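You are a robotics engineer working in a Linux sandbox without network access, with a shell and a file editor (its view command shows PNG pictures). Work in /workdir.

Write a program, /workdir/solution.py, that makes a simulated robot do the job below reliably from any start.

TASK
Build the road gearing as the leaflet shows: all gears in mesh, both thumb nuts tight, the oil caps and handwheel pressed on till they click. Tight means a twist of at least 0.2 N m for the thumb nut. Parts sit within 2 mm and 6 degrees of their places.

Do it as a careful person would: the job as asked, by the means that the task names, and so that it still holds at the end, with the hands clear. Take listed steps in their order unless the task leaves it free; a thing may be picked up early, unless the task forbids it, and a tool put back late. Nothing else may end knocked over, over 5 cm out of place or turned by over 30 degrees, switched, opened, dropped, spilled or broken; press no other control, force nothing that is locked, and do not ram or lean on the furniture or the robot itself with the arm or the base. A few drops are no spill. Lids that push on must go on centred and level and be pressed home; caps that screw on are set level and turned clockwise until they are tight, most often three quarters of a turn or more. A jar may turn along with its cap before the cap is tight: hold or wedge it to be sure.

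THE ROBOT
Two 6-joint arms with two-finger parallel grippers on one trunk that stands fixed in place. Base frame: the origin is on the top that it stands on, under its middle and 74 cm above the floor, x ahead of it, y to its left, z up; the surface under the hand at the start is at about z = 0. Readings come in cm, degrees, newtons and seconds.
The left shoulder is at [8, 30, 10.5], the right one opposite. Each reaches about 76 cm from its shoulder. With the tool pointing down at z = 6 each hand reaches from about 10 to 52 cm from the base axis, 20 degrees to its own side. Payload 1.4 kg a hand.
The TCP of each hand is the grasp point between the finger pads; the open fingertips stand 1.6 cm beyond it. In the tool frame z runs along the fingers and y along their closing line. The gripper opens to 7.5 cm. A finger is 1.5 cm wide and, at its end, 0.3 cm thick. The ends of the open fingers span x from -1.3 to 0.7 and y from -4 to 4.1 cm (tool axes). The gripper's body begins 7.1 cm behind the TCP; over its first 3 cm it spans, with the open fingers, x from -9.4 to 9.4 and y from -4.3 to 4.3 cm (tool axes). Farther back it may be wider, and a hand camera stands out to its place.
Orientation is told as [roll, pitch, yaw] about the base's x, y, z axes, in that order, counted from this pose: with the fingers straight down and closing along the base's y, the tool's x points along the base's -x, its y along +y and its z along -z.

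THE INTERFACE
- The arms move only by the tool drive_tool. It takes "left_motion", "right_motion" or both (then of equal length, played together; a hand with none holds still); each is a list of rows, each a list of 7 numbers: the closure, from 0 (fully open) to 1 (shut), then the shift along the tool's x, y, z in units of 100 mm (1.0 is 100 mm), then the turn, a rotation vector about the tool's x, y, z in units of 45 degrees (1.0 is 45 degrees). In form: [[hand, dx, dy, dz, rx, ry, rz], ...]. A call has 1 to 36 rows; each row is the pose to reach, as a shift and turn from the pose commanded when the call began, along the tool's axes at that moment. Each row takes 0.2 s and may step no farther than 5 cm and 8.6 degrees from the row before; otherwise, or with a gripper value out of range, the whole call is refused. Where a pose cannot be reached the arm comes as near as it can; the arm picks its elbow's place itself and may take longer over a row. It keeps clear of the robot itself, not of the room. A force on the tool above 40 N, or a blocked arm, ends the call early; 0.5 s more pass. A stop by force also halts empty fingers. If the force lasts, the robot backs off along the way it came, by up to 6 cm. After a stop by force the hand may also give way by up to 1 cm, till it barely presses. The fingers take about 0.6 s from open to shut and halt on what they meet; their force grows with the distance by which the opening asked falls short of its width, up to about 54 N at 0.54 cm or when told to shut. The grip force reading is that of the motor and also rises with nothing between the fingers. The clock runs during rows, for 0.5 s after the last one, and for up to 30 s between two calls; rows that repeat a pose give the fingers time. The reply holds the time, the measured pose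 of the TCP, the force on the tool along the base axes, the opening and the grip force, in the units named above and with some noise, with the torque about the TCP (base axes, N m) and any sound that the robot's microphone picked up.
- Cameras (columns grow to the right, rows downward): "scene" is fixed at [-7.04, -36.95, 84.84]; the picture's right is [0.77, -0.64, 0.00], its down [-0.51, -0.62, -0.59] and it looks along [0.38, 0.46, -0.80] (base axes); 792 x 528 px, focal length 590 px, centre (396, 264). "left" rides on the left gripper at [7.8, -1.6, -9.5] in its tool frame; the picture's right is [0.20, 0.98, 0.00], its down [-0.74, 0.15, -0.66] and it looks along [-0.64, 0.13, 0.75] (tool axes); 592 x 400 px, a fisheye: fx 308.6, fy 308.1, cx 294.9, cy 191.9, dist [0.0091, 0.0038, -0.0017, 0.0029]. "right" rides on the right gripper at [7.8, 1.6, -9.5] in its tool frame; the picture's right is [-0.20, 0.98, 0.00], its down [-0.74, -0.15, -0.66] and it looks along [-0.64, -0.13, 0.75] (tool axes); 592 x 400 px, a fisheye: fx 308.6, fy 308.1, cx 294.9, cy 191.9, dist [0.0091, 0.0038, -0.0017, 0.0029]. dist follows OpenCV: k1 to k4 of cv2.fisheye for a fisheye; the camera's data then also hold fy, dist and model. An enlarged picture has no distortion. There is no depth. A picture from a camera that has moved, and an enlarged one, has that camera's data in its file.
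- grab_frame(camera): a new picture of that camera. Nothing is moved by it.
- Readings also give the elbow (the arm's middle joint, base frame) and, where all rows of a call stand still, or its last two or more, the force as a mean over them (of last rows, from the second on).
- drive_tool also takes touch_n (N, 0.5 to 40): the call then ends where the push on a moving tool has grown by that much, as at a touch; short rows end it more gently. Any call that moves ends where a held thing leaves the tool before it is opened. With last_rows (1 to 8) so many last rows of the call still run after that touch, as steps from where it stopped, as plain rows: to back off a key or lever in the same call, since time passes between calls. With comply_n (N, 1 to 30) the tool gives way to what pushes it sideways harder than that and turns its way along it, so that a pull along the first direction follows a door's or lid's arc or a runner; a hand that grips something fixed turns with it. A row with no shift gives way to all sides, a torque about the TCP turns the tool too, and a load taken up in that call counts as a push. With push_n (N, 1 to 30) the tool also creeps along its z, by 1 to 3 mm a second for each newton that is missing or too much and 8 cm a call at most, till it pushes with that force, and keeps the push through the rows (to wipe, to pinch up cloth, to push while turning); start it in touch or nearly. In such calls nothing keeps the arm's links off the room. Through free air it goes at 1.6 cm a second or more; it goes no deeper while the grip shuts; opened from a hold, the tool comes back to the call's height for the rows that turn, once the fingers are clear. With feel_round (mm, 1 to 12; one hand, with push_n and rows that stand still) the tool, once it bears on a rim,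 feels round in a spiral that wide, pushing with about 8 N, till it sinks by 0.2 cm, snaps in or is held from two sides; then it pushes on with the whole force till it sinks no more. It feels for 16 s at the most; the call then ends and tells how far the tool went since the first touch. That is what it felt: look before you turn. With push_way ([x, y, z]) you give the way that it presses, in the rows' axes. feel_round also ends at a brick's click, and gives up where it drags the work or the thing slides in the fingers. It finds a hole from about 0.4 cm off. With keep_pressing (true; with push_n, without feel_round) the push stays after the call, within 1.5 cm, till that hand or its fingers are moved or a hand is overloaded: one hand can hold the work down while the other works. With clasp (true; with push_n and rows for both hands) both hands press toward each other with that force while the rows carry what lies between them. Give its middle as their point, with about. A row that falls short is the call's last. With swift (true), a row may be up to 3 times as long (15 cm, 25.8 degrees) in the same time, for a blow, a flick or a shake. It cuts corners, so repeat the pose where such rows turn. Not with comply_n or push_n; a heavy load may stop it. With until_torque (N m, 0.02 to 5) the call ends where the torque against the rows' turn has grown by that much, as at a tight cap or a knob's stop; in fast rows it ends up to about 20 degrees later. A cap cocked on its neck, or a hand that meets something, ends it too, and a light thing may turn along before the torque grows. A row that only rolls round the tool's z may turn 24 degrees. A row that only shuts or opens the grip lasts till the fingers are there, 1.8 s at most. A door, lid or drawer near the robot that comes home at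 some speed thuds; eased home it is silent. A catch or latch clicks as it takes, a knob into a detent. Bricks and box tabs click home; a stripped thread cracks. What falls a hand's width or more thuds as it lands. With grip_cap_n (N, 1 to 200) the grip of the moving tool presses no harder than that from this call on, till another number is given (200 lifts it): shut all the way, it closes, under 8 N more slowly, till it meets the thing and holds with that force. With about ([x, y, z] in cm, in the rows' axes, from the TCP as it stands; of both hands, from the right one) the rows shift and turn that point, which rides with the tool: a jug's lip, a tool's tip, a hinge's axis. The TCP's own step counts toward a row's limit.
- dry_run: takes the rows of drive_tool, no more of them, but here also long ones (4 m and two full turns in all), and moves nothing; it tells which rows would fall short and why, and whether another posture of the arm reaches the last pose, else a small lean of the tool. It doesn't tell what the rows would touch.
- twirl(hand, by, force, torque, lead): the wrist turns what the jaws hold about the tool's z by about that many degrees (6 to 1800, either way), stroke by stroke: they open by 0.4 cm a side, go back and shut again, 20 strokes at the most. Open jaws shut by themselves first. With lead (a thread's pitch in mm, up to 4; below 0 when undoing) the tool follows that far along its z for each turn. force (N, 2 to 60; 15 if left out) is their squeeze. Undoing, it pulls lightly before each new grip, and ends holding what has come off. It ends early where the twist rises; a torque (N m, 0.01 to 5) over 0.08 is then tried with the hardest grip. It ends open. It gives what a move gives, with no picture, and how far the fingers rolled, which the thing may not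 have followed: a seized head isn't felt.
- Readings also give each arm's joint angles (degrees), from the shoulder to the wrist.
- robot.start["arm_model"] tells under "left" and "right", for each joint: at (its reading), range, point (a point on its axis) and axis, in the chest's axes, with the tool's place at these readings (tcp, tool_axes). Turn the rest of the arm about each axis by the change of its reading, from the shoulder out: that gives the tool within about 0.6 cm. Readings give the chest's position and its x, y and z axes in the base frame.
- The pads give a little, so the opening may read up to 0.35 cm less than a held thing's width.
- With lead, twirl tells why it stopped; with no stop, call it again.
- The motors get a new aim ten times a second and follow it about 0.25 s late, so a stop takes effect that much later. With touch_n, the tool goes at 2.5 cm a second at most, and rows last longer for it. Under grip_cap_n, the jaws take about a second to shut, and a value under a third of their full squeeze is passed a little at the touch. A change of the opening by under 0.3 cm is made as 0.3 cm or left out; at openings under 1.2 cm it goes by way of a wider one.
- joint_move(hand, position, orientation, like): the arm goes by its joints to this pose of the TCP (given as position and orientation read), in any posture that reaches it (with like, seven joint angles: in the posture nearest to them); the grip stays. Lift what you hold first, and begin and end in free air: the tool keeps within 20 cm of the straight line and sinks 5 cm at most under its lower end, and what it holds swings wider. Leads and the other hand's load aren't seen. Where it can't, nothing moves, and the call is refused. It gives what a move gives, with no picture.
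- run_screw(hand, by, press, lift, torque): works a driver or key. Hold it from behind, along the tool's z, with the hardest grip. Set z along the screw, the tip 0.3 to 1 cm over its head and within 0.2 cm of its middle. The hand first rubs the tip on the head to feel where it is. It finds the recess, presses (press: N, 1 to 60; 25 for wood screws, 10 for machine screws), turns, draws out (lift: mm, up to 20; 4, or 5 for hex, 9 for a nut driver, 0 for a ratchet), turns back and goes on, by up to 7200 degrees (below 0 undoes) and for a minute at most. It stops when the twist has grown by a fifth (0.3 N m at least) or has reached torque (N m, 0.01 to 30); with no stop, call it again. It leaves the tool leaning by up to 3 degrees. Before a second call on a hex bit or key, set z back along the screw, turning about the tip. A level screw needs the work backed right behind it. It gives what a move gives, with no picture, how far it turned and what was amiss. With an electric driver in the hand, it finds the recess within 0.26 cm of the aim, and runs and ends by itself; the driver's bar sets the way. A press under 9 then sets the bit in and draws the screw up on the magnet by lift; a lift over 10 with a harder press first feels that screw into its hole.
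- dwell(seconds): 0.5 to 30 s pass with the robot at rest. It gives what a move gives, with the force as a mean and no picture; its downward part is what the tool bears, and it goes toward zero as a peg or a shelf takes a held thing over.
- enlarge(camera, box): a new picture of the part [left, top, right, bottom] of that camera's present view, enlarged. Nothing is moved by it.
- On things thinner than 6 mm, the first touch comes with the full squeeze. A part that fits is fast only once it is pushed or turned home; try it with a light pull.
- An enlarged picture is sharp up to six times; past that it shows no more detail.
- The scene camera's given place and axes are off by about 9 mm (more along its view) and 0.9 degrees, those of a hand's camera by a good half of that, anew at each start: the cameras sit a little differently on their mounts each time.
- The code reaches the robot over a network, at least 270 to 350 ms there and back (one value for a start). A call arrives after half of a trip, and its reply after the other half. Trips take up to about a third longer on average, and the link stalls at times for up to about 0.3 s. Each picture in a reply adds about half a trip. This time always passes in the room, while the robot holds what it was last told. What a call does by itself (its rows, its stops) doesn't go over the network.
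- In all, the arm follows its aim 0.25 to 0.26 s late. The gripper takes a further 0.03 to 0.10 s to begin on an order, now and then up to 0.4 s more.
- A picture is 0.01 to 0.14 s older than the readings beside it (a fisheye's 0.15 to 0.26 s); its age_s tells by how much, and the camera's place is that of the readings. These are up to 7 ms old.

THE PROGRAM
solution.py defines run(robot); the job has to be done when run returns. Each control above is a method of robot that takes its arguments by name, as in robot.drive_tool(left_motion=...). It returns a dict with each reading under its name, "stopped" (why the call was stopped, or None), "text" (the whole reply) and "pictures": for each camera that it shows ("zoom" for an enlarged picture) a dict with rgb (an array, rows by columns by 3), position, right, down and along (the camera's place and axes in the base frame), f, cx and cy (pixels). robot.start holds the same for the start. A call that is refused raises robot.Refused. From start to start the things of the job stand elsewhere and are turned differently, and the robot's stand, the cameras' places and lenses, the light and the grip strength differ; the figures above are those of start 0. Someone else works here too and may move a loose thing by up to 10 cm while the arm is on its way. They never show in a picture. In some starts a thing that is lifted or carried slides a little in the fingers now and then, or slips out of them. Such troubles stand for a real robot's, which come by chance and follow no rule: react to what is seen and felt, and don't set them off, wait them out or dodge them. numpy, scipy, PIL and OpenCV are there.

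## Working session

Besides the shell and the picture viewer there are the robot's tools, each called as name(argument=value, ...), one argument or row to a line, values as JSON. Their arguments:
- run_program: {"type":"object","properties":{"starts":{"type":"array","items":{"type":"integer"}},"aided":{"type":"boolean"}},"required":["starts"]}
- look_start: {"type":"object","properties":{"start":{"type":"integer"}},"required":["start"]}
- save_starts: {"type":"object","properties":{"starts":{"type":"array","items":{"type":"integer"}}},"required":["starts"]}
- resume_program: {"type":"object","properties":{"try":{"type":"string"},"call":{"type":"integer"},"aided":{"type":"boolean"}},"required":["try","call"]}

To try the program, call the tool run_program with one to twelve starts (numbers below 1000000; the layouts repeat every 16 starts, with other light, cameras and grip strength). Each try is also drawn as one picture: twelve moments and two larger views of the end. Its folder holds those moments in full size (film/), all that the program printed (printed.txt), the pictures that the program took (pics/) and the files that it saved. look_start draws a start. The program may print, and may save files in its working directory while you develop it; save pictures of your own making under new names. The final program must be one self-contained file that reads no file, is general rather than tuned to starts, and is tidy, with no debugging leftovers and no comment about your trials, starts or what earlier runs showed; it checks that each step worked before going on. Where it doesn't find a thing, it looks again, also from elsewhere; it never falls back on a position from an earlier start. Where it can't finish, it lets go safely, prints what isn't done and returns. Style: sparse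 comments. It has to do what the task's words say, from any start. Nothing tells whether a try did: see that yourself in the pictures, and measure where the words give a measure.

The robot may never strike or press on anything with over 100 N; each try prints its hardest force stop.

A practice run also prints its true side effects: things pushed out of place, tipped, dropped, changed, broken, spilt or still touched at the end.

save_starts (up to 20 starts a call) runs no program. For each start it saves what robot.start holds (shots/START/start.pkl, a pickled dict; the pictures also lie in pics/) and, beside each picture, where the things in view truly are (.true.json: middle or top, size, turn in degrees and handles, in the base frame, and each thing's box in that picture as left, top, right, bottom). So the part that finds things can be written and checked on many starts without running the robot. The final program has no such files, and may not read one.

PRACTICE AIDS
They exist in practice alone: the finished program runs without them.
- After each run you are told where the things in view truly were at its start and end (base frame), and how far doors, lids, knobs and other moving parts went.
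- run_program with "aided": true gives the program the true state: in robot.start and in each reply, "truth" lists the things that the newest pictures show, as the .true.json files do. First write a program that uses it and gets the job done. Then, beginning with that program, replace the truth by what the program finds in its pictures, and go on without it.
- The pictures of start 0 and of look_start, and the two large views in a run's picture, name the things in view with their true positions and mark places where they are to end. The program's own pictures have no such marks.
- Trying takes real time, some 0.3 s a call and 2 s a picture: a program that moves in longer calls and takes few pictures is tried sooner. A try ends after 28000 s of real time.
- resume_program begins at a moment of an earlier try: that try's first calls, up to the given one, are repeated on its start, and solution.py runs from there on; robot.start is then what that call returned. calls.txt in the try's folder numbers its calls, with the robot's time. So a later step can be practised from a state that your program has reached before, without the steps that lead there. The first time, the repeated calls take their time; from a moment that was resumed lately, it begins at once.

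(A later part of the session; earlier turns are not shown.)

```bash
cd /workdir && cat src/58_bench.py
```

```text
# ---------------------------------------------------------------- what lies on the bench

BED_MARKS = Solid([drum(1.19, 2.6, 3.6, 0, y) for y in BUSH_Y] + [drum(0.4, 2.6, STUD_TOP, 0, y) for y in STUD_Y]
                  + [drum(0.6, 2.6, 3.0, x, y) for x, y, _ in BOLTS])
BED = Solid([slab([0, 0, 0.95], [5.4, 15.8, 0.95]), slab([0, 0, 1.3], [*PLATE[:2], 1.3])]) + BED_MARKS
TABLE = Solid([slab([0, 0, -10], [200, 200, 10])])
REST = Solid([slab([0, 0, 0.15], [0.75, 10, 0.15])] + [slab([0, y, 0.6], [2, 0.7, 0.6]) for y in (-10.2, 10.2)])
LEAN = pose(spin(EY, 35 * DEG))
LEAFLET = (Solid([slab([0.5, 0, 15], [0.5, 21, 15])]).at(LEAN)
           + Solid([slab([x, 0, (x - 1.5) * 0.7], [1.5, 21, (x - 1.5) * 0.7]) for x in np.arange(4.5, 18, 3)]))


def sheet_at(z, half):
    return Solid([slab([0, 0, z], [*half[:2], 0])])


def find_bed(view, middle, half, turns):
    """The bed's pose, roughly, where a view puts it."""
    chart = Chart(view, [*middle[:2], PLATE[2]], half, 0.5)
    area, T = chart.scan([(sheet_at(PLATE[2], PLATE), 2 * ramp(redness(chart.rgb), 0.2, 0.1) - 1)], turns)
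    return T if area > 40 else None


def lies(kind, T):
    return kind is BRIDGE or abs(T[2, 2]) < 0.9


def long_axes(kind, T):
    """Level axes with x along a lying part."""
    return spin(EZ, heading(T[:3, 1 if kind is BRIDGE else 2])) if lies(kind, T) else np.eye(3)


def reversed_pose(kind, T):
    return turned(T, apply(T, kind.middle), EZ, np.pi)


def touch_down(kind, T, way, solid):
    """Slides a part along a rising way, and tips a long one, to the lowest pose in which it rests on the solid."""
    steps, solid, best = np.arange(-3, 4, 0.05)[:, None] * way / way[2], solid.widened(-0.35), (np.inf, T)
    for drop in np.arange(-1.0, 1.01, 0.2) if lies(kind, T) and kind.extent > 3 else [0.0]:
        S = turned(T, apply(T, kind.middle), long_axes(kind, T)[:, 1], drop / kind.extent)
        clear = solid.distance(apply(S, kind.skin) + steps[:, None], 0.5).min(1) > -0.02
        if clear.any():
            best = min(best, (steps[clear.argmax(), 2] + 0.1 * abs(drop), shifted(S, steps[clear.argmax()])), key=lambda b: b[0])
    return best[1]


@functools.cache
def postures(kind):
    """Sets of poses, round the origin, in which a part may come to rest."""
    if kind is BRIDGE:
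        return [yaws(3) @ pose(p=[0, -kind.middle[1], 0.6])]
    sets = [np.eye(4)[None]]
    for tilt in (101.7, 70) if kind is PINION else () if kind in (DOUBLE, FINAL, WHEEL, NUT) else (90,):
        T = pose(spin(EY, tilt * DEG)) @ pose(p=-kind.middle)
        T = shifted(T, -apply(T, kind.skin)[:, 2].min() * EZ)
        sets.append(yaws(10 if kind.height > 4 else 20, 180 if kind.two_ended else 360) @ T)
    return sets


class Bench:
    """What is known of the table: the furniture, the parts, and where it was seen to be bare."""

    def __init__(self, robot):
        self.robot, self.arms = robot, [Arm(robot, 'left'), Arm(robot, 'right')]
        self.parts, self.furniture, self.marks = [], BED, BED_MARKS
        self.decks = [(PLATE[2], sheet_at(PLATE[2], PLATE))]
        self.scene = self.rest = self.cells = self.bare = None
        self.fence, self.last_seen = Solid([]), {}

    def things(self, *without):
        carried = [a.load for a in self.arms]
        return sum((p.kind.solid.at(p.T) for p in self.parts if p not in without and p not in carried), Solid([]))

    def solid(self, *without):
        return TABLE + self.fence + self.furniture + self.things(*without)

    def robot_solid(self):
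        return sum((arm_solid(a) + stand_solid(a) for a in self.arms), Solid([]))

    def blocker(self, view, part=None):
        """The function that tells which world points would hide a part from a view."""
        solid, arm = TABLE + self.furniture + self.things(part), view.arm
        if arm is None:
            return lambda X: solid.distance(X, 0.05) < -0.05
        tool = view.T @ inv(arm.mount())
        if arm.load not in (None, part):
            solid += arm.load.kind.solid.at(tool @ arm.hold)
        return lambda X: (solid.distance(X, 0.05) < -0.05) | in_fingers(apply(inv(tool), X), arm.gap, 0.05)

    def missing(self):
        """The kinds of which too few are known. One of two look-alikes stands in for the other."""
        spare = {kind: sum(p.kind is kind for p in self.parts) - n for kind, n in KIT.items()}
        return [kind for kind, n in spare.items() if n < 0 and n + max(spare.get(RIVAL.get(kind), 0), 0) < 0]

    def in_range(self, P):
        x, y, _ = np.moveaxis(apply(inv(self.arms[0].station), P), -1, 0)
        return (x > -1) & (x < 62) & (np.abs(y) < 53)

    def scene_view(self, X=None, margin=0.0):
        """The scene camera's picture, or an enlarged one of the points X."""
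        if X is None:
            view = View(self.robot.grab_frame(camera='scene')['pictures']['scene'])
        else:
            uv, size = self.scene.project(X), np.array([self.scene.w, self.scene.h])
            pad = margin * self.scene.scale(np.mean(X, 0))
            box = [*np.clip(uv.min(0) - pad, 0, size - 30), *np.clip(uv.max(0) + pad, 30, size)]
            view = View(self.robot.enlarge(camera='scene', box=[int(b) for b in box])['pictures']['zoom'])
        if self.scene is not None:
            view.T = self.scene.T
            view.hidden = view.cover(self.robot_solid(), 0.8 * view.scale(0 * EZ))
        return view

    def find_station(self):
        """Finds the bed, and by it where the robot and the scene camera stand in the world."""
        self.scene = self.scene_view()
        rough = find_bed(self.scene, [30, 0], 45, yaws(5))
        if rough is None:
            raise Trouble('the bed is not to be seen')
        view, fits = self.scene_view(apply(rough, grid([-6, 6], [-17, 17], [PLATE[2]]))), []
        for turn in yaws(180, 360):
            view.T = inv(rough @ turn) @ self.scene.read
            J = np.stack([untwist(inv(view.T) @ twist(1e-4 * d) @ view.T) / 1e-4 for d in np.diag([1, 1, 0, 0, 0, 3 * DEG])], 1)
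            fits.append(sight_bed(view, np.diag([1, 1, 1.5, DEG, DEG, DEG]) ** 2 + J @ J.T, [20, 12, 7, 4, 2.5, 2]))
        self.scene.T = max(fits, key=lambda f: f.support).T
        bed = self.scene.read @ inv(self.scene.T)
        for arm in self.arms:
            arm.station = inv(pose(spin(EZ, heading(bed[:3, 0])), bed[:3, 3] * [1, 1, 0]))

    def chart(self, view, middle=(0, 0, 0), half=64, step=0.25):
        """A chart of what a view shows beside the known things."""
        chart = Chart(view, middle, half, step)
        covered = chart.stamp(self.furniture, 0.35)
        chart.seen &= ~chart.stamp(self.things() + self.marks, 0.25) & self.in_range(chart.P)
        chart.sort_colours(~covered)
        chart.open = chart.seen & ~covered
        chart.shows['red'] *= ~chart.stamp(BED, 0.6)
        chart.shows['yellow'] *= np.where(covered, chart.shows['gold'], 1)
        return chart

    def find_furniture(self):
        """Finds the leaflet on its stand, the block with the axles and pillars, the bridge and its rest."""
        view, ahead = self.scene_view(), heading(self.arms[0].station[:3, 0]) / DEG
        chart = self.chart(view, apply(self.arms[0].station, [45, 0, 0]), 45, 0.4)
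        paper = chart.shows['grey'] - chart.shows['bare']
        area, T = chart.scan([(Solid([slab([0, 0, 1], [0, 21, 1])]).at(LEAN), paper), (Solid([slab([-0.8, 0, 0], [0.8, 21, 0])]), -paper)],
                             yaws(2, ahead + 31, ahead - 30))
        if area > 45:
            self.furniture, self.marks = self.furniture + LEAFLET.at(T), self.marks + LEAFLET.at(T)
        self.find_block(view)
        self.explore(view, self.scene_view, [BRIDGE])
        for bridge in (p for p in self.parts if p.kind is BRIDGE):
            chart = self.chart(self.scene_view(bridge.centre[None], 22), bridge.centre * [1, 1, 0], 22, 0.15)
            area, T = chart.scan([(REST, (chart.shows['wood'] - chart.shows['bare']) * chart.open)], yaws(3))
            self.rest = T if area > 12 else pose(long_axes(BRIDGE, bridge.T) @ spin(EZ, np.pi / 2), bridge.centre * [1, 1, 0])
            self.furniture += REST.at(self.rest)
            bridge.T = touch_down(BRIDGE, bridge.T, view.T[:3, 3] - bridge.centre, self.solid(bridge))
            log('rest', area, T[:2, 3], heading(T[:3, 0]) / DEG)

    def find_block(self, view):
        chart = self.chart(view, 2 * EZ, 64, 0.4)
        area, T = chart.scan([(sheet_at(2, BLOCK.half), (chart.shows['wood'] - 0.5 * chart.shows['bare']) * chart.open)], yaws(4))
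        if area < 40:
            return
        close = self.scene_view(apply(T, grid([-12.5, 12.5], [-6, 6], [0, 7])), 2.5)
        fit = max((locate(close, BLOCK, T @ turn, [2, 2, 0, 0, 0, 0.08], [1.5, 1.5, 0.01, 0.001, 0.001, 0.1], self.blocker(close), effort=1500)
                   for turn in yaws(180, 360)), key=lambda f: f.score)
        log('block', area, fit.T[:2, 3], heading(fit.T[:3, 0]) / DEG, fit.score)
        self.furniture, self.marks = self.furniture + BLOCK.solid.at(fit.T), self.marks + BLOCK.marks.at(fit.T)
        self.decks.append((2.0, sheet_at(2, BLOCK.half).at(fit.T)))
        self.parts += [Part(kind, pose(p=p)) for kind, feet in ((AXLE, BLOCK.axles), (PILLAR, BLOCK.pillars)) for p in apply(fit.T, feet)]

    def explore(self, view, enlarged, kinds=tuple(KIT)):
        """Identifies what a view shows beside the known things; enlarged(points, margin) gives closer pictures."""
        chart = self.chart(view)
        self.cells, bare = chart.P, swell(chart.open & (chart.shows['bare'] > 0.3), 1) & chart.open
        self.bare = bare if self.bare is None else self.bare | bare
        odd = chart.seen & (sum(chart.shows[c] for c in {c for kind in kinds for c in kind.colours}) > 0.5)
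        count, labels = cv2.connectedComponents(np.uint8(swell(swell(odd, -1), 2)))
        blobs = [chart.P[(labels == k) & odd] for k in range(1, count)]
        for X in sorted((X for X in blobs if 0.8 < len(X) * chart.step ** 2 < 150), key=lambda X: norm(X.mean(0)))[:25]:
            if not set(kinds) & set(self.missing()):
                break
            middle = (X.min(0) + X.max(0)) / 2
            half = max(norm(X - middle).max() + 3, 7)
            close = enlarged(middle[None], half)
            for _ in range(0 if close is None else 4):
                part = self.identify(close, X, middle, half, kinds)
                if part is None:
                    break
                self.parts.append(part)

    def identify(self, view, X, middle, half, kinds):
        """The part that best explains what is still unknown near the table points X, or None."""
        chart = self.chart(view, middle, half, 0.1)
        blob = np.zeros((chart.n, chart.n), bool)
        blob[tuple(np.clip((X - chart.P[0, 0])[:, 1::-1] / chart.step + 0.5, 0, chart.n - 1).astype(int).T)] = True
        blob, eye = swell(blob, 8) & chart.seen, view.T[:3, 3]
        odd = blob & (sum(chart.shows[c] for c in ('red', 'green', 'yellow', 'grey')) > 0.5)
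        level = next((z for z, top in self.decks if (chart.stamp(top) & odd).sum() > 0.85 * odd.sum()), 0.0)
        kinds = [k for k in kinds if k not in (AXLE, PILLAR) or k in self.missing()]
        matches = {k: np.max([chart.shows[c] for c in k.colours], 0) * blob for k in kinds}
        plain, guesses = chart.shows['bare'] * chart.open, []

        def likeness(kind, T):
            """How well the part's outline at T holds its colours in and keeps them out."""
            inner, whole = chart.stamp(kind.matt.at(T)), chart.stamp(kind.solid.at(T), 0.1)
            if not inner.any() or view.shows(view.project(chart.P[inner])).mean() < 0.8:
                return 0.0
            lit = matches[kind] * (1 - chart.shows['yellow'] + chart.shows['gold']).clip(0, 1)
            return float(((matches[kind] - plain)[inner].sum() - 1.5 * lit[swell(whole, 5) & ~whole].sum()) / inner.sum())
        for kind in (k for k in kinds if matches[k].sum() * chart.step ** 2 > 0.7):
            for turns in postures(kind):
                area, T = chart.scan([(kind.matt, matches[kind] - plain)], turns)
                guesses.append((likeness(kind, T) + 0.1 * np.log(max(area, 0.1)), shifted(T, (eye - T[:3, 3]) * level / eye[2]), kind))
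        guesses = sorted((g for g in guesses if g[0] > 0.3), key=lambda g: -g[0])[:6]
        best, merit = None, 0.55
        for weight, T, kind in (g for g in guesses if g[0] > guesses[0][0] - 0.4):
            fit = self.fit_loose(view, kind, T, 0.4, self.blocker(view), True)
            worth = fit.score + 0.5 * likeness(kind, fit.T) - 0.12 * (kind is not PINION and lies(kind, T) != (kind in (CAP, BRIDGE)))
            log('    guess', kind.name, 'lies' if lies(kind, T) else '', weight, fit.score, worth)
            note('guess', view, kind, fit)
            if fit.score > 0.28 and worth > merit and self.things().distance(apply(fit.T, kind.middle)) > 0:
                best, merit = Part(kind, fit.T), worth
        if best and (best.kind.extent > 3 and lies(best.kind, best.T) or self.furniture.distance(apply(best.T, best.kind.skin)).min() < -0.6):
            best.T = touch_down(best.kind, best.T, eye - best.centre, self.solid())
        log('  found', best and best.kind.name, best.centre if best else middle, merit)
        note('identify', chart, best, guesses)
        return best

    def fit_loose(self, view, kind, T, reach, blocked, unsure=False):
        """Fits a loose part near T; if its posture is unsure, also reversed and leaning."""
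        starts, span, doubt = [T], [reach, reach, 0, 0, 0, 0], [reach, reach, 0.1, 0.01, 0.01, 0.001]
        axes, centre = long_axes(kind, T), apply(T, kind.middle)
        if kind is BRIDGE:
            span[5], doubt[2:] = 0.05, [0.5, 0.25, 0.04, 0.1]
            starts += [turned(T, centre, axes[:, 0], roll) for roll in (-0.4, 0.4) if unsure]
        elif lies(kind, T):
            span[5], doubt[5] = 0.2, 0.2
            if kind.extent > 2.5:
                span[4], doubt[2], doubt[4] = 0.2 * unsure, 0.3, 0.15
        if unsure and lies(kind, T) and not kind.two_ended:
            starts += [reversed_pose(kind, S) for S in starts]
        return max((locate(view, kind, S, span, doubt, blocked, axes) for S in starts), key=lambda f: f.score)
```

```bash
cd /workdir && cat src/60_hands.py
```

```text
# ---------------------------------------------------------------- moving about and looking

class Lookout(Bench):
    """Moves the arms clear of all things, and looks with their cameras."""

    def other(self, arm):
        return self.arms[arm is self.arms[0]]

    def stance(self, arm, swing=22, bends=(-12, 78, 62)):
        return np.array([np.sign(arm.root[1, 3]) * swing, *bends, 0, 0]) * DEG

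    def park(self, arm):
        if np.abs(arm.q - self.stance(arm)).max() > 3 * DEG:
            self.go(arm, self.stance(arm), make_way=False)

    def go(self, arm, q, margin=1.3, make_way=True):
        other = self.other(arm)
        if make_way:
            self.park(other)
        stops = find_route(arm, q, self.solid() + arm_solid(other), margin)
        if stops is None:
            raise Trouble(f'there is no clear way for the {arm.name} arm')
        arm.travel(stops, 3.0 if arm.load else 4.0)

    @contextlib.contextmanager
    def arms_aside(self):
        """Swings the parked arms to where they hide least from the scene camera."""
        view = View(self.robot.start['pictures']['scene'])
        uv = view.project(grid(np.arange(2, 58, 2), np.arange(-46, 48, 2), [1]))
        for arm in self.arms:
            stances = [self.stance(arm, swing, bends) for bends in ((-12, 78, 62), (12, 52, 65)) for swing in (22, 60, 90, 115)]
            hidden = [view.sample(uv, view.cover(arm_solid(arm, q).at(inv(arm.station))))[view.inside(uv)].mean() for q in stances]
            arm.travel([stances[np.argmin(hidden + 0.003 * np.arange(len(stances)))]])
        try:
            yield
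        finally:
            for arm in self.arms:
                arm.travel([self.stance(arm)])

    def survey(self):
        """Gets to know the bench and the arms."""
        for arm in self.arms:
            arm.travel([arm.inverse(tool_pose(arm.T[:3, 3] + [-8, 0, 3], 0, -5 * DEG)), self.stance(arm)])
        with self.arms_aside():
            self.find_station()
            self.find_furniture()
            self.explore(self.scene_view(), self.scene_view)
        self.set_fence()
        for arm in self.arms:
            self.calibrate(arm)
        self.sweep()

    def set_fence(self):
        """Keeps the arms over the area that the job's own things take up."""
        station = self.arms[0].station
        P = apply(inv(station), [np.zeros(3), *(p.centre for p in self.parts)])
        far, left, right = max(P[:, 0].max() + 10, 66), max(P[:, 1].max() + 10, 55), min(P[:, 1].min() - 10, -55)
        self.fence = Solid([slab([far + 20, 0, 40], [20, 150, 40]), slab([40, left + 20, 11], [60, 20, 11]),
                            slab([40, right - 20, 11], [60, 20, 11])]).at(station)

    def calibrate(self, arm):
        """Looks at the bed from several postures to learn where the hand truly is."""
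        s = scatter(4000)
        poses = tool_pose(s[:, :3] * [10.5, 22, 3.2] + [-2.5, 0, 16.7], s[:, 3] * np.pi, s[:, 4] * 35 * DEG)
        uv = arm.first.pixels(apply(inv(poses @ arm.mount()), grid([-4, 4], [-14, 0, 14], [PLATE[2]])))
        Q = arm.inverse(poses[(arm.first.inside(uv, 15) & (uv[..., 1] < 0.58 * arm.first.h)).sum(1) >= 5])
        Q = Q[arm.slack(Q) > 3 * DEG]
        Q = Q[(room(arm, Q, self.solid(), FULL_GAP) > 2.5) & (self_room(arm, Q) > 4)]
        tried, views = [], []
        while len(arm.sightings) < 7 and len(tried) < min(14, len(Q)):
            novelty = np.min([norm(Q - q) for q in tried], 0) if tried else -norm(Q - np.median(Q, 0))
            tried.append(Q[novelty.argmax()])
            with contextlib.suppress(Trouble):
                self.go(arm, tried[-1], 3.0)
                views.append(arm.picture())
                arm.localise(views[-1])
                note('calibrate', views[-1])
        if len(arm.sightings) < 3:
            raise Trouble(f'the {arm.name} hand could not make out the bed')
        arm.sight_fingers(views)
        arm.calibrate()
        log('calibrated', arm.name, len(tried), arm.mount_seen is not None, arm.error[:6] / DEG, arm.error[6:9], arm.error[12:])

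    def stand_over(self, target, distance, arms=None, shun=None):
        """Brings a hand's camera to look down on the target, if need be from elsewhere than the place shun."""
        A = grid(around(24), np.arange(-30, 46, 15) * DEG, np.array([-15, 0, 15]) * DEG)
        R, options = spin(EZ, A[:, 0]) @ spin(EY, A[:, 1]) @ spin(EX, A[:, 2]) @ DOWN, []
        for arm in arms or self.arms:
            point = apply(arm.mount(), distance * unit([0, -0.3, 1]))
            poses = pose(R, target - R @ point)
            eye, Q = apply(poses, arm.mount()[:3, 3]), arm.inverse(poses)
            cost = reach_costs(arm, poses, self.solid().widened(1.0), np.full(len(R), FULL_GAP), (0.0, -1.0))
            cost += 8 * (1 - unit(eye - target)[:, 2]) + 0.4 * np.abs(Q - arm.q).max(1) + 0.5 * (arm is not self.active())
            cost += 0 if shun is None else 5 * (norm(eye - shun) < 0.5 * distance)
            options += [(cost[k], arm, Q[k]) for k in np.argsort(cost)[:4] if cost[k] < np.inf]
        for _, arm, q in sorted(options, key=lambda o: o[0]):
            with contextlib.suppress(Trouble):
                arm.opening = FULL_GAP
                self.go(arm, q)
                return arm
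        raise Trouble('no hand can look there')

    def active(self):
        return max(self.arms, key=lambda arm: np.abs(arm.q - self.stance(arm)).max())

    def explore_with(self, arm):
        def masked(view):
            if view is not None:
                limbs = Solid(arm_solid(arm).slabs[:2])
                view.hidden = view.cover(limbs + arm_solid(self.other(arm)) + sum(map(stand_solid, self.arms), Solid([])), 4)
                return arm.shade(view)
        view = masked(arm.picture())
        note('explore', view)
        self.explore(view, lambda X, margin: masked(arm.zoom(X[0], margin)))

    def sweep(self, wanted=tuple(KIT), near=None):
        """Looks with the hands' cameras wherever the table has not been seen bare, till the wanted kinds are all known."""
        P = self.cells
        weight = self.in_range(P) * np.exp(-(norm(P) / 35) ** 2 if near is None else -norm(P - near) / 12)
        for _ in range(14):
            if not set(wanted) & set(self.missing()):
                return
            known = self.furniture + self.things() + sum(map(stand_solid, self.arms), Solid([]))
            unseen = swell(~self.bare & (known.distance(P + 0.2 * EZ, 1.0) > 0.3), -2) * weight
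            hope = cv2.GaussianBlur(np.float32(np.sqrt(cv2.GaussianBlur(unseen, (0, 0), 6))), (0, 0), 8) * (unseen > 0)
            if hope.max() <= 0:
                return
            target = P.reshape(-1, 3)[hope.argmax()]
            weight = weight * np.where(norm(P - target) < 6, 0.02, 1)
            log('sweep', target, [kind.name for kind in self.missing()])
            with contextlib.suppress(Trouble):
                self.explore_with(self.stand_over(target, 26))

    def search(self, kind, near):
        """Looks anew for a kind of part that is not where it was thought to be."""
        for arm in self.arms:
            self.park(arm)
        self.bare = None
        with self.arms_aside():
            self.explore(self.scene_view(), self.scene_view)
        self.sweep([kind], near)

    def sight(self, arm):
        """Corrects the arm's pose by the bridge once that is mounted, else by the bed."""
        view = arm.shade(arm.picture())
        bridge = next((p for p in self.parts if p.kind is BRIDGE and p.seat), None)
        if bridge:
            start = view.T = arm.forward(view.q) @ arm.mount()
            fit = refine(view, bridge.T, start, 2 * arm.camera_doubt(view.q), outline_of(BRIDGE, view, self.blocker(view, bridge)),
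                         [8, 5, 3, 2, 1.5], noise=0.7)
            log('  bridge', fit.count, fit.support)
        if bridge and fit.count > 40 and fit.support > 0.3:
            arm.seen_at(view, bridge.T @ inv(fit.T) @ start)
        else:
            arm.localise(view)
        log('  sight', arm.fix[:3, 3], rotvec(arm.fix[:3, :3]) / DEG)
        note('sight', view)

    def close_view(self, arm, kind, T, margin):
        view = arm.picture() if kind is BRIDGE else arm.zoom(apply(T, kind.middle), kind.extent + margin)
        if view is None:
            raise Trouble(f'the {kind.name} is out of view')
        return view

    def recheck(self, arm, part, unsure=False):
        """Measures a loose part from close by; one that isn't there is forgotten."""
        view = self.close_view(arm, part.kind, part.T, 2.5)
        kinds = [part.kind] + [RIVAL[k] for k in [part.kind] if k in RIVAL and not part.sure]
        fits = [self.fit_loose(view, kind, part.T, 1.0, self.blocker(view, part), unsure) for kind in kinds]
        best = int(np.argmax([fit.score - 0.03 * k for k, fit in enumerate(fits)]))
        note('look', view, kinds[best], fits[best])
        log('  look', [fit.score for fit in fits], apply(fits[best].T, part.kind.middle) - part.centre)
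        if fits[best].score < 0.3:
            self.forget(part)
            raise Trouble(f'the {part.kind.name} is not where it was')
        part.kind, part.T, part.sure = kinds[best], fits[best].T, True
        return view

    def forget(self, part):
        self.parts.remove(part)
        self.last_seen[part.kind] = part.centre * [1, 1, 0]

    def inspect(self, part):
        """Looks at a loose part from above, where it shows how it lies."""
        arm = self.stand_over(part.centre, 24 if part.kind is BRIDGE else 16)
        view = self.recheck(arm, part, True)
        if part.kind.extent > 3:
            part.T = touch_down(part.kind, part.T, view.T[:3, 3] - part.centre, self.solid(part))


# ---------------------------------------------------------------- taking and putting

@dataclass
class Way:
    """How an arm can hold a part at pose T: for each grasp a cost and the tool's pose."""
    arm: Arm
    T: np.ndarray
    cost: np.ndarray
    poses: np.ndarray


@dataclass
class Plan:
    """One grasp that takes a part from the pose start to goal, which is a seat's or a spare place on the table."""
    arm: Arm
    part: Part
    start: np.ndarray
    goal: np.ndarray
    width: float
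    pick: np.ndarray
    place: np.ndarray
    cost: float
    seat: Seat = None


def hover_lift(kind, T, poses, least):
    return np.maximum(apply(T, kind.skin)[:, 2].max() + 1.4 - apply(poses, TIP * EZ)[..., 2], least)


def equivalents(kind, T):
    """The same pose with the upper end on top (either, if it lies) and x in the plumb plane through the axis."""
    if kind is BRIDGE:
        return [T]
    ends = [T, T @ pose(spin(EX, np.pi), kind.height * EZ)][:1 + kind.two_ended]
    if not lies(kind, T):
        return [max(ends, key=lambda S: S[2, 2])]
    across = [unit(np.cross(EZ, S[:3, 2])) for S in ends]
    return [pose(np.stack([np.cross(y, S[:3, 2]), y, S[:3, 2]], 1), S[:3, 3]) for S, y in zip(ends, across)]


def carried_over(kind, before, after, T):
    """A tool pose moved along with a part."""
    if kind is BRIDGE:
        return after @ inv(before) @ T
    a, b = before[:3, 2], after[:3, 2]
    return pose(aligning(a, b * np.sign(a @ b)), apply(after, kind.middle)) @ pose(p=-apply(before, kind.middle)) @ T


def way_to_hold(arm, kind, T, solid, least_lift, spare, wanted=True):
    grasps = grasps_of(kind)
    poses = T @ (np.eye(4)[None] if kind is BRIDGE else SPINS)[None] @ grasps.G[:, None]
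    usable = (np.abs(poses[..., 2, 1]) < (0.55 if kind is BRIDGE else 0.16)) & (poses[..., 2, 2] < 0.1) & np.reshape(wanted, (-1, 1))
    P, costs = poses[usable], np.full(usable.shape, np.inf)
    lift = hover_lift(kind, T, P, least_lift)
    gaps = np.broadcast_to(np.minimum(grasps.width[:, None] + spare, FULL_GAP), usable.shape)[usable]
    slant = np.minimum((np.arccos(-P[:, 2, 2].clip(-1, 1)) / (35 * DEG)) ** 2, 2.5)
    costs[usable] = reach_costs(arm, P, solid, gaps, (0.0, lift, lift / 2)) + slant + 4 * np.abs(P[:, 2, 1]) * (kind is not BRIDGE)
    return Way(arm, T, costs.min(1), poses[np.arange(len(poses)), costs.argmin(1)])


def best_plan(part, takes, puts):
    """The cheapest grasp that one of the takes shares with a put of the same arm, or None."""
    grasps, plans = grasps_of(part.kind), []
    for take, put in itertools.product(takes, puts):
        cost = take.cost + put.cost + grasps.cost
        k = cost.argmin()
        if take.arm is put.arm and cost[k] < np.inf:
            plans.append(Plan(take.arm, part, take.T, put.T, grasps.width[k], take.poses[k], put.poses[k], cost[k]))
    return min(plans, key=lambda plan: plan.cost, default=None)


class Hands(Lookout):
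    """Takes parts, carries them and puts them down."""

    def takes(self, part, solid):
        for spare in (1.1, 0.6):
            ways = [way_to_hold(arm, part.kind, T, solid, self.way_out(part), spare)
                    for arm in self.arms for T in equivalents(part.kind, part.T)]
            ways = [way for way in ways if way.cost.min() < np.inf]
            if ways:
                break
        return ways

    def way_out(self, part):
        """How far a part must be lifted to come free."""
        on_pin = part.kind not in (AXLE, PINION) and BED.distance(part.centre * [1, 1, 0] + 3 * EZ) < 0.3
        return max(3.0, 11.2 - part.T[2, 3]) if on_pin else 3.0

    def spare_places(self, part):
        """Poses for a part on the bare table, the roomy ones near the bed first."""
        kind, step = part.kind, 12
        known = self.furniture + self.things(part) + sum(map(stand_solid, self.arms), self.fence)
        P = self.cells[::step, ::step][swell(self.bare, -4 * min(kind.extent + 0.5, 4))[::step, ::step]]
        if kind is BRIDGE:
            turns = yaws(45, 360)
        else:
            sets = postures(kind)[kind is CAP:2 if lies(kind, part.T) else 1] or postures(kind)[:1]
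            turns = np.concatenate([poses[::max(len(poses) // 9, 1)] for poses in sets])
        poses = (pose(p=P)[:, None] @ turns).reshape(-1, 4, 4)
        space = known.distance(apply(poses, kind.skin[::3]), 5.0).min(1)
        cost = norm(poses[:, :2, 3]) / 6 - space + 2 * scatter(len(poses))[:, 0]
        poses = list(poses[space > 2.0][np.argsort(cost[space > 2.0])])
        if kind is BRIDGE and self.rest is not None and norm(part.centre - self.rest[:3, 3] - 1.6 * EZ) > 0.6:
            rests = self.rest @ yaws(180, 360) @ pose(p=1.2 * EZ)
            poses = [T for T in rests if self.things(part).distance(apply(T, kind.skin)).min() > 0.5] + poses
        return poses

    def relay(self, part, takes, onward):
        """The best plan to put a part down elsewhere; onward tells what it costs to go on from there."""
        solid, found = self.solid(part), []
        for T in self.spare_places(part)[:120]:
            rest = onward(T)
            if rest < np.inf:
                plan = best_plan(part, takes, [way_to_hold(w.arm, part.kind, T, solid, 3.0, 0.8, w.cost < np.inf) for w in takes])
                if plan:
                    plan.cost = 0.5 * plan.cost + rest + 3
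                    found.append(plan)
            if len(found) == 6:
                break
        return min(found, key=lambda plan: plan.cost, default=None)

    def plan(self, part, seat):
        """The next move that brings a part toward its seat, or None."""
        kind, solid = part.kind, self.solid(part)
        takes = self.takes(part, solid)
        if not takes:
            return self.unblock(part)
        puts = [way_to_hold(arm, kind, seat.T, solid, seat.entry - seat.z + 1.5, 0.8, grasps_of(kind).pitch > -50) for arm in self.arms]
        direct = best_plan(part, takes, puts)
        if direct:
            direct.seat = seat
            if direct.cost < 8 or part.moves >= 2:
                return direct

        def onward(T):
            plan = best_plan(part, [way_to_hold(w.arm, kind, T, solid, 3.0, 1.1, w.cost < np.inf) for w in puts], puts)
            return plan.cost if plan else np.inf
        return min(filter(None, (direct, self.relay(part, takes, onward))), key=lambda plan: plan.cost, default=None)

    def unblock(self, part):
        """A plan that moves away a loose neighbour which keeps the fingers from a part, or None."""
        def gap_to(other):
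            return other.kind.solid.at(other.T).distance(part.centre, 9.0)
        for other in sorted((p for p in self.parts if p is not part and not p.seat and gap_to(p) < 7), key=gap_to):
            if self.takes(part, self.solid(part, other)):
                plan = self.relay(other, self.takes(other, self.solid(other)),
                                  lambda T: 0 if other.kind.solid.at(T).distance(part.centre, 9.0) > 6 else np.inf)
                if plan:
                    plan.cost += 20
                    return plan
        return None

    def fetch(self, plan):
        """Takes the part as planned. False if a closer look calls for a new plan."""
        arm, part, kind = plan.arm, plan.part, plan.part.kind
        lift = hover_lift(kind, part.T, plan.pick, self.way_out(part)) * EZ
        arm.opening = min(plan.width + 1.2, FULL_GAP)
        self.go(arm, arm.inverse(shifted(plan.pick, lift)))
        known = part.sure
        self.recheck(arm, part)
        pick = carried_over(kind, plan.start, part.T, plan.pick)
        if part.kind is not kind or not known and norm(pick[:3, 3] - plan.pick[:3, 3]) > 0.7:
            return False
        arm.settle(shifted(pick, lift * 0.8), PAD, 0.15, 2)
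        for touch in (9, 13):
            arm.move(pick, pace=1.0, touch_n=touch)
            if norm(arm.T[:3, 3] - pick[:3, 3]) < 0.18:
                break
        log('  descent', arm.T[:3, 3] - pick[:3, 3], 'F', arm.get('contact_force'))
        if norm(arm.T[:3, 3] - pick[:3, 3]) < 0.5:
            arm.grip(0, 200 if kind is BRIDGE else 30)
        log('  gap', arm.gap, 'of', plan.width, 'force', arm.get('finger_force'), arm.get('contact_force'))
        if abs(arm.gap - plan.width + 0.1) > 0.38:
            part.sure = False
            arm.grip(plan.width + 1.2)
            arm.move(shifted(arm.T, lift), free=False)
            raise Trouble(f'the fingers missed the {kind.name}')
        # The closing fingers centre the part between them.
        arm.load, arm.hold = part, inv(arm.T) @ pick @ inv(plan.pick) @ plan.start
        arm.hold[1, 3] -= (inv(arm.T) @ pick)[1, 3]
        if kind.wheels:
            arm.hold = arm.hold @ pose(spin(EZ, heading((inv(arm.T @ arm.hold) @ part.T)[:3, 0])))
        part.moves += 1
        arm.move(shifted(arm.T, lift + 0.5 * EZ), free=False)
        return True

    def study_hold(self, arm):
        """Measures how the load sits in the fingers."""
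        part, kind = arm.load, arm.load.kind
        view = self.close_view(arm, kind, arm.T @ arm.hold, 1.2)
        tool, best = view.T @ inv(arm.mount()), None
        for slack in (1.0, 3.0):
            fit = locate(view, kind, tool @ arm.hold, slack * np.array([0.4, 0.1, 0.4, 0.02, 0.08, 0.02]),
                         slack * np.array([0.15, 0.06, 0.12, 0.012, 0.05, 0.012]), self.blocker(view, part), tool[:3, :3], int(700 * slack))
            best = fit if best is None or fit.score > best.score + 0.05 else best
            if best.score > 0.45:
                break
        note('hold', view, kind, best)
        log('  hold', best.score, 'foot', (inv(tool) @ best.T)[:3, 3] - arm.hold[:3, 3], 'turn', rotvec((inv(tool) @ best.T @ inv(arm.hold))[:3, :3]) / DEG)
        if best.score > 0.22:
            arm.hold = inv(tool) @ best.T

    def aimed(self, arm, T, like, mate=None):
        """The tool pose near like that holds the load at T; mate is the heading wanted for one of its teeth."""
        kind, held = arm.load.kind, like @ arm.hold
        if kind is BRIDGE:
            return T @ inv(arm.hold)
        R = aligning(held[:3, 2], T[:3, 2]) @ held[:3, :3]
        if mate is not None:
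            R = spin(EZ, wrap(mate - heading(R[:, 0]), 2 * np.pi / kind.wheels[0][0])) @ R
        return pose(R, T[:3, 3]) @ inv(arm.hold)

    def lower(self, arm, T, within, touches=(7, 10, 12)):
        """Lowers the load till the tool is at T or it bears on something. Gives the height that is left."""
        for k, touch in enumerate(touches):
            arm.move(shifted(T, -(0.25 + 0.3 * k) * EZ), pace=0.5, touch_n=touch, free=False, rest=2)
            left = ((arm.T - T) @ arm.hold)[2, 3]
            log('  lower', ((arm.T - T) @ arm.hold)[:3, 3], 'F', arm.get('contact_force'), 'M', arm.get('moment'))
            if left < within:
                break
        return left

    def let_go(self, arm, T, lift=3.0):
        """Opens the fingers from the load, which is taken to stay at T, and lifts them clear."""
        part, arm.load = arm.load, None
        part.T = T
        arm.command = arm.command @ twist(0.6 * untwist(inv(arm.command) @ arm.reading()))
        arm.drive([arm.command] * 2)
        arm.grip(arm.gap + 1.0)
        arm.move(shifted(arm.T, hover_lift(part.kind, T, arm.T, lift) * EZ), pace=1.0, free=False)

    def set_down(self, arm, goal, like):
        part = arm.load
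        self.go(arm, arm.inverse(shifted(like, hover_lift(part.kind, goal, like, 3.0) * EZ)))
        self.study_hold(arm)
        T = self.aimed(arm, goal, like)
        arm.settle(shifted(T, 0.9 * EZ), PAD, 0.2, 2)
        self.lower(arm, T, 0.05, (5, 7))
        part.sure = False
        self.let_go(arm, shifted(goal, ((arm.T - T) @ arm.hold)[:3, 3] * [1, 1, 0]))

    def put_away(self, arm):
        """Frees a hand of its load on some spare place."""
        part, solid = arm.load, self.solid()
        for goal in self.spare_places(part)[:60]:
            turns = np.eye(4)[None] if part.kind is BRIDGE else SPINS
            poses = goal @ turns @ inv(arm.hold)
            cost = reach_costs(arm, poses, solid, np.full(len(poses), min(arm.gap + 0.8, FULL_GAP)), (0.0, 3.5))
            cost += np.where(np.abs(poses[:, 2, 1]) < 0.3, 0, np.inf)
            if cost.min() < np.inf:
                return self.set_down(arm, goal, poses[cost.argmin()])
        raise Trouble(f'there is no place for the {part.kind.name}')
```

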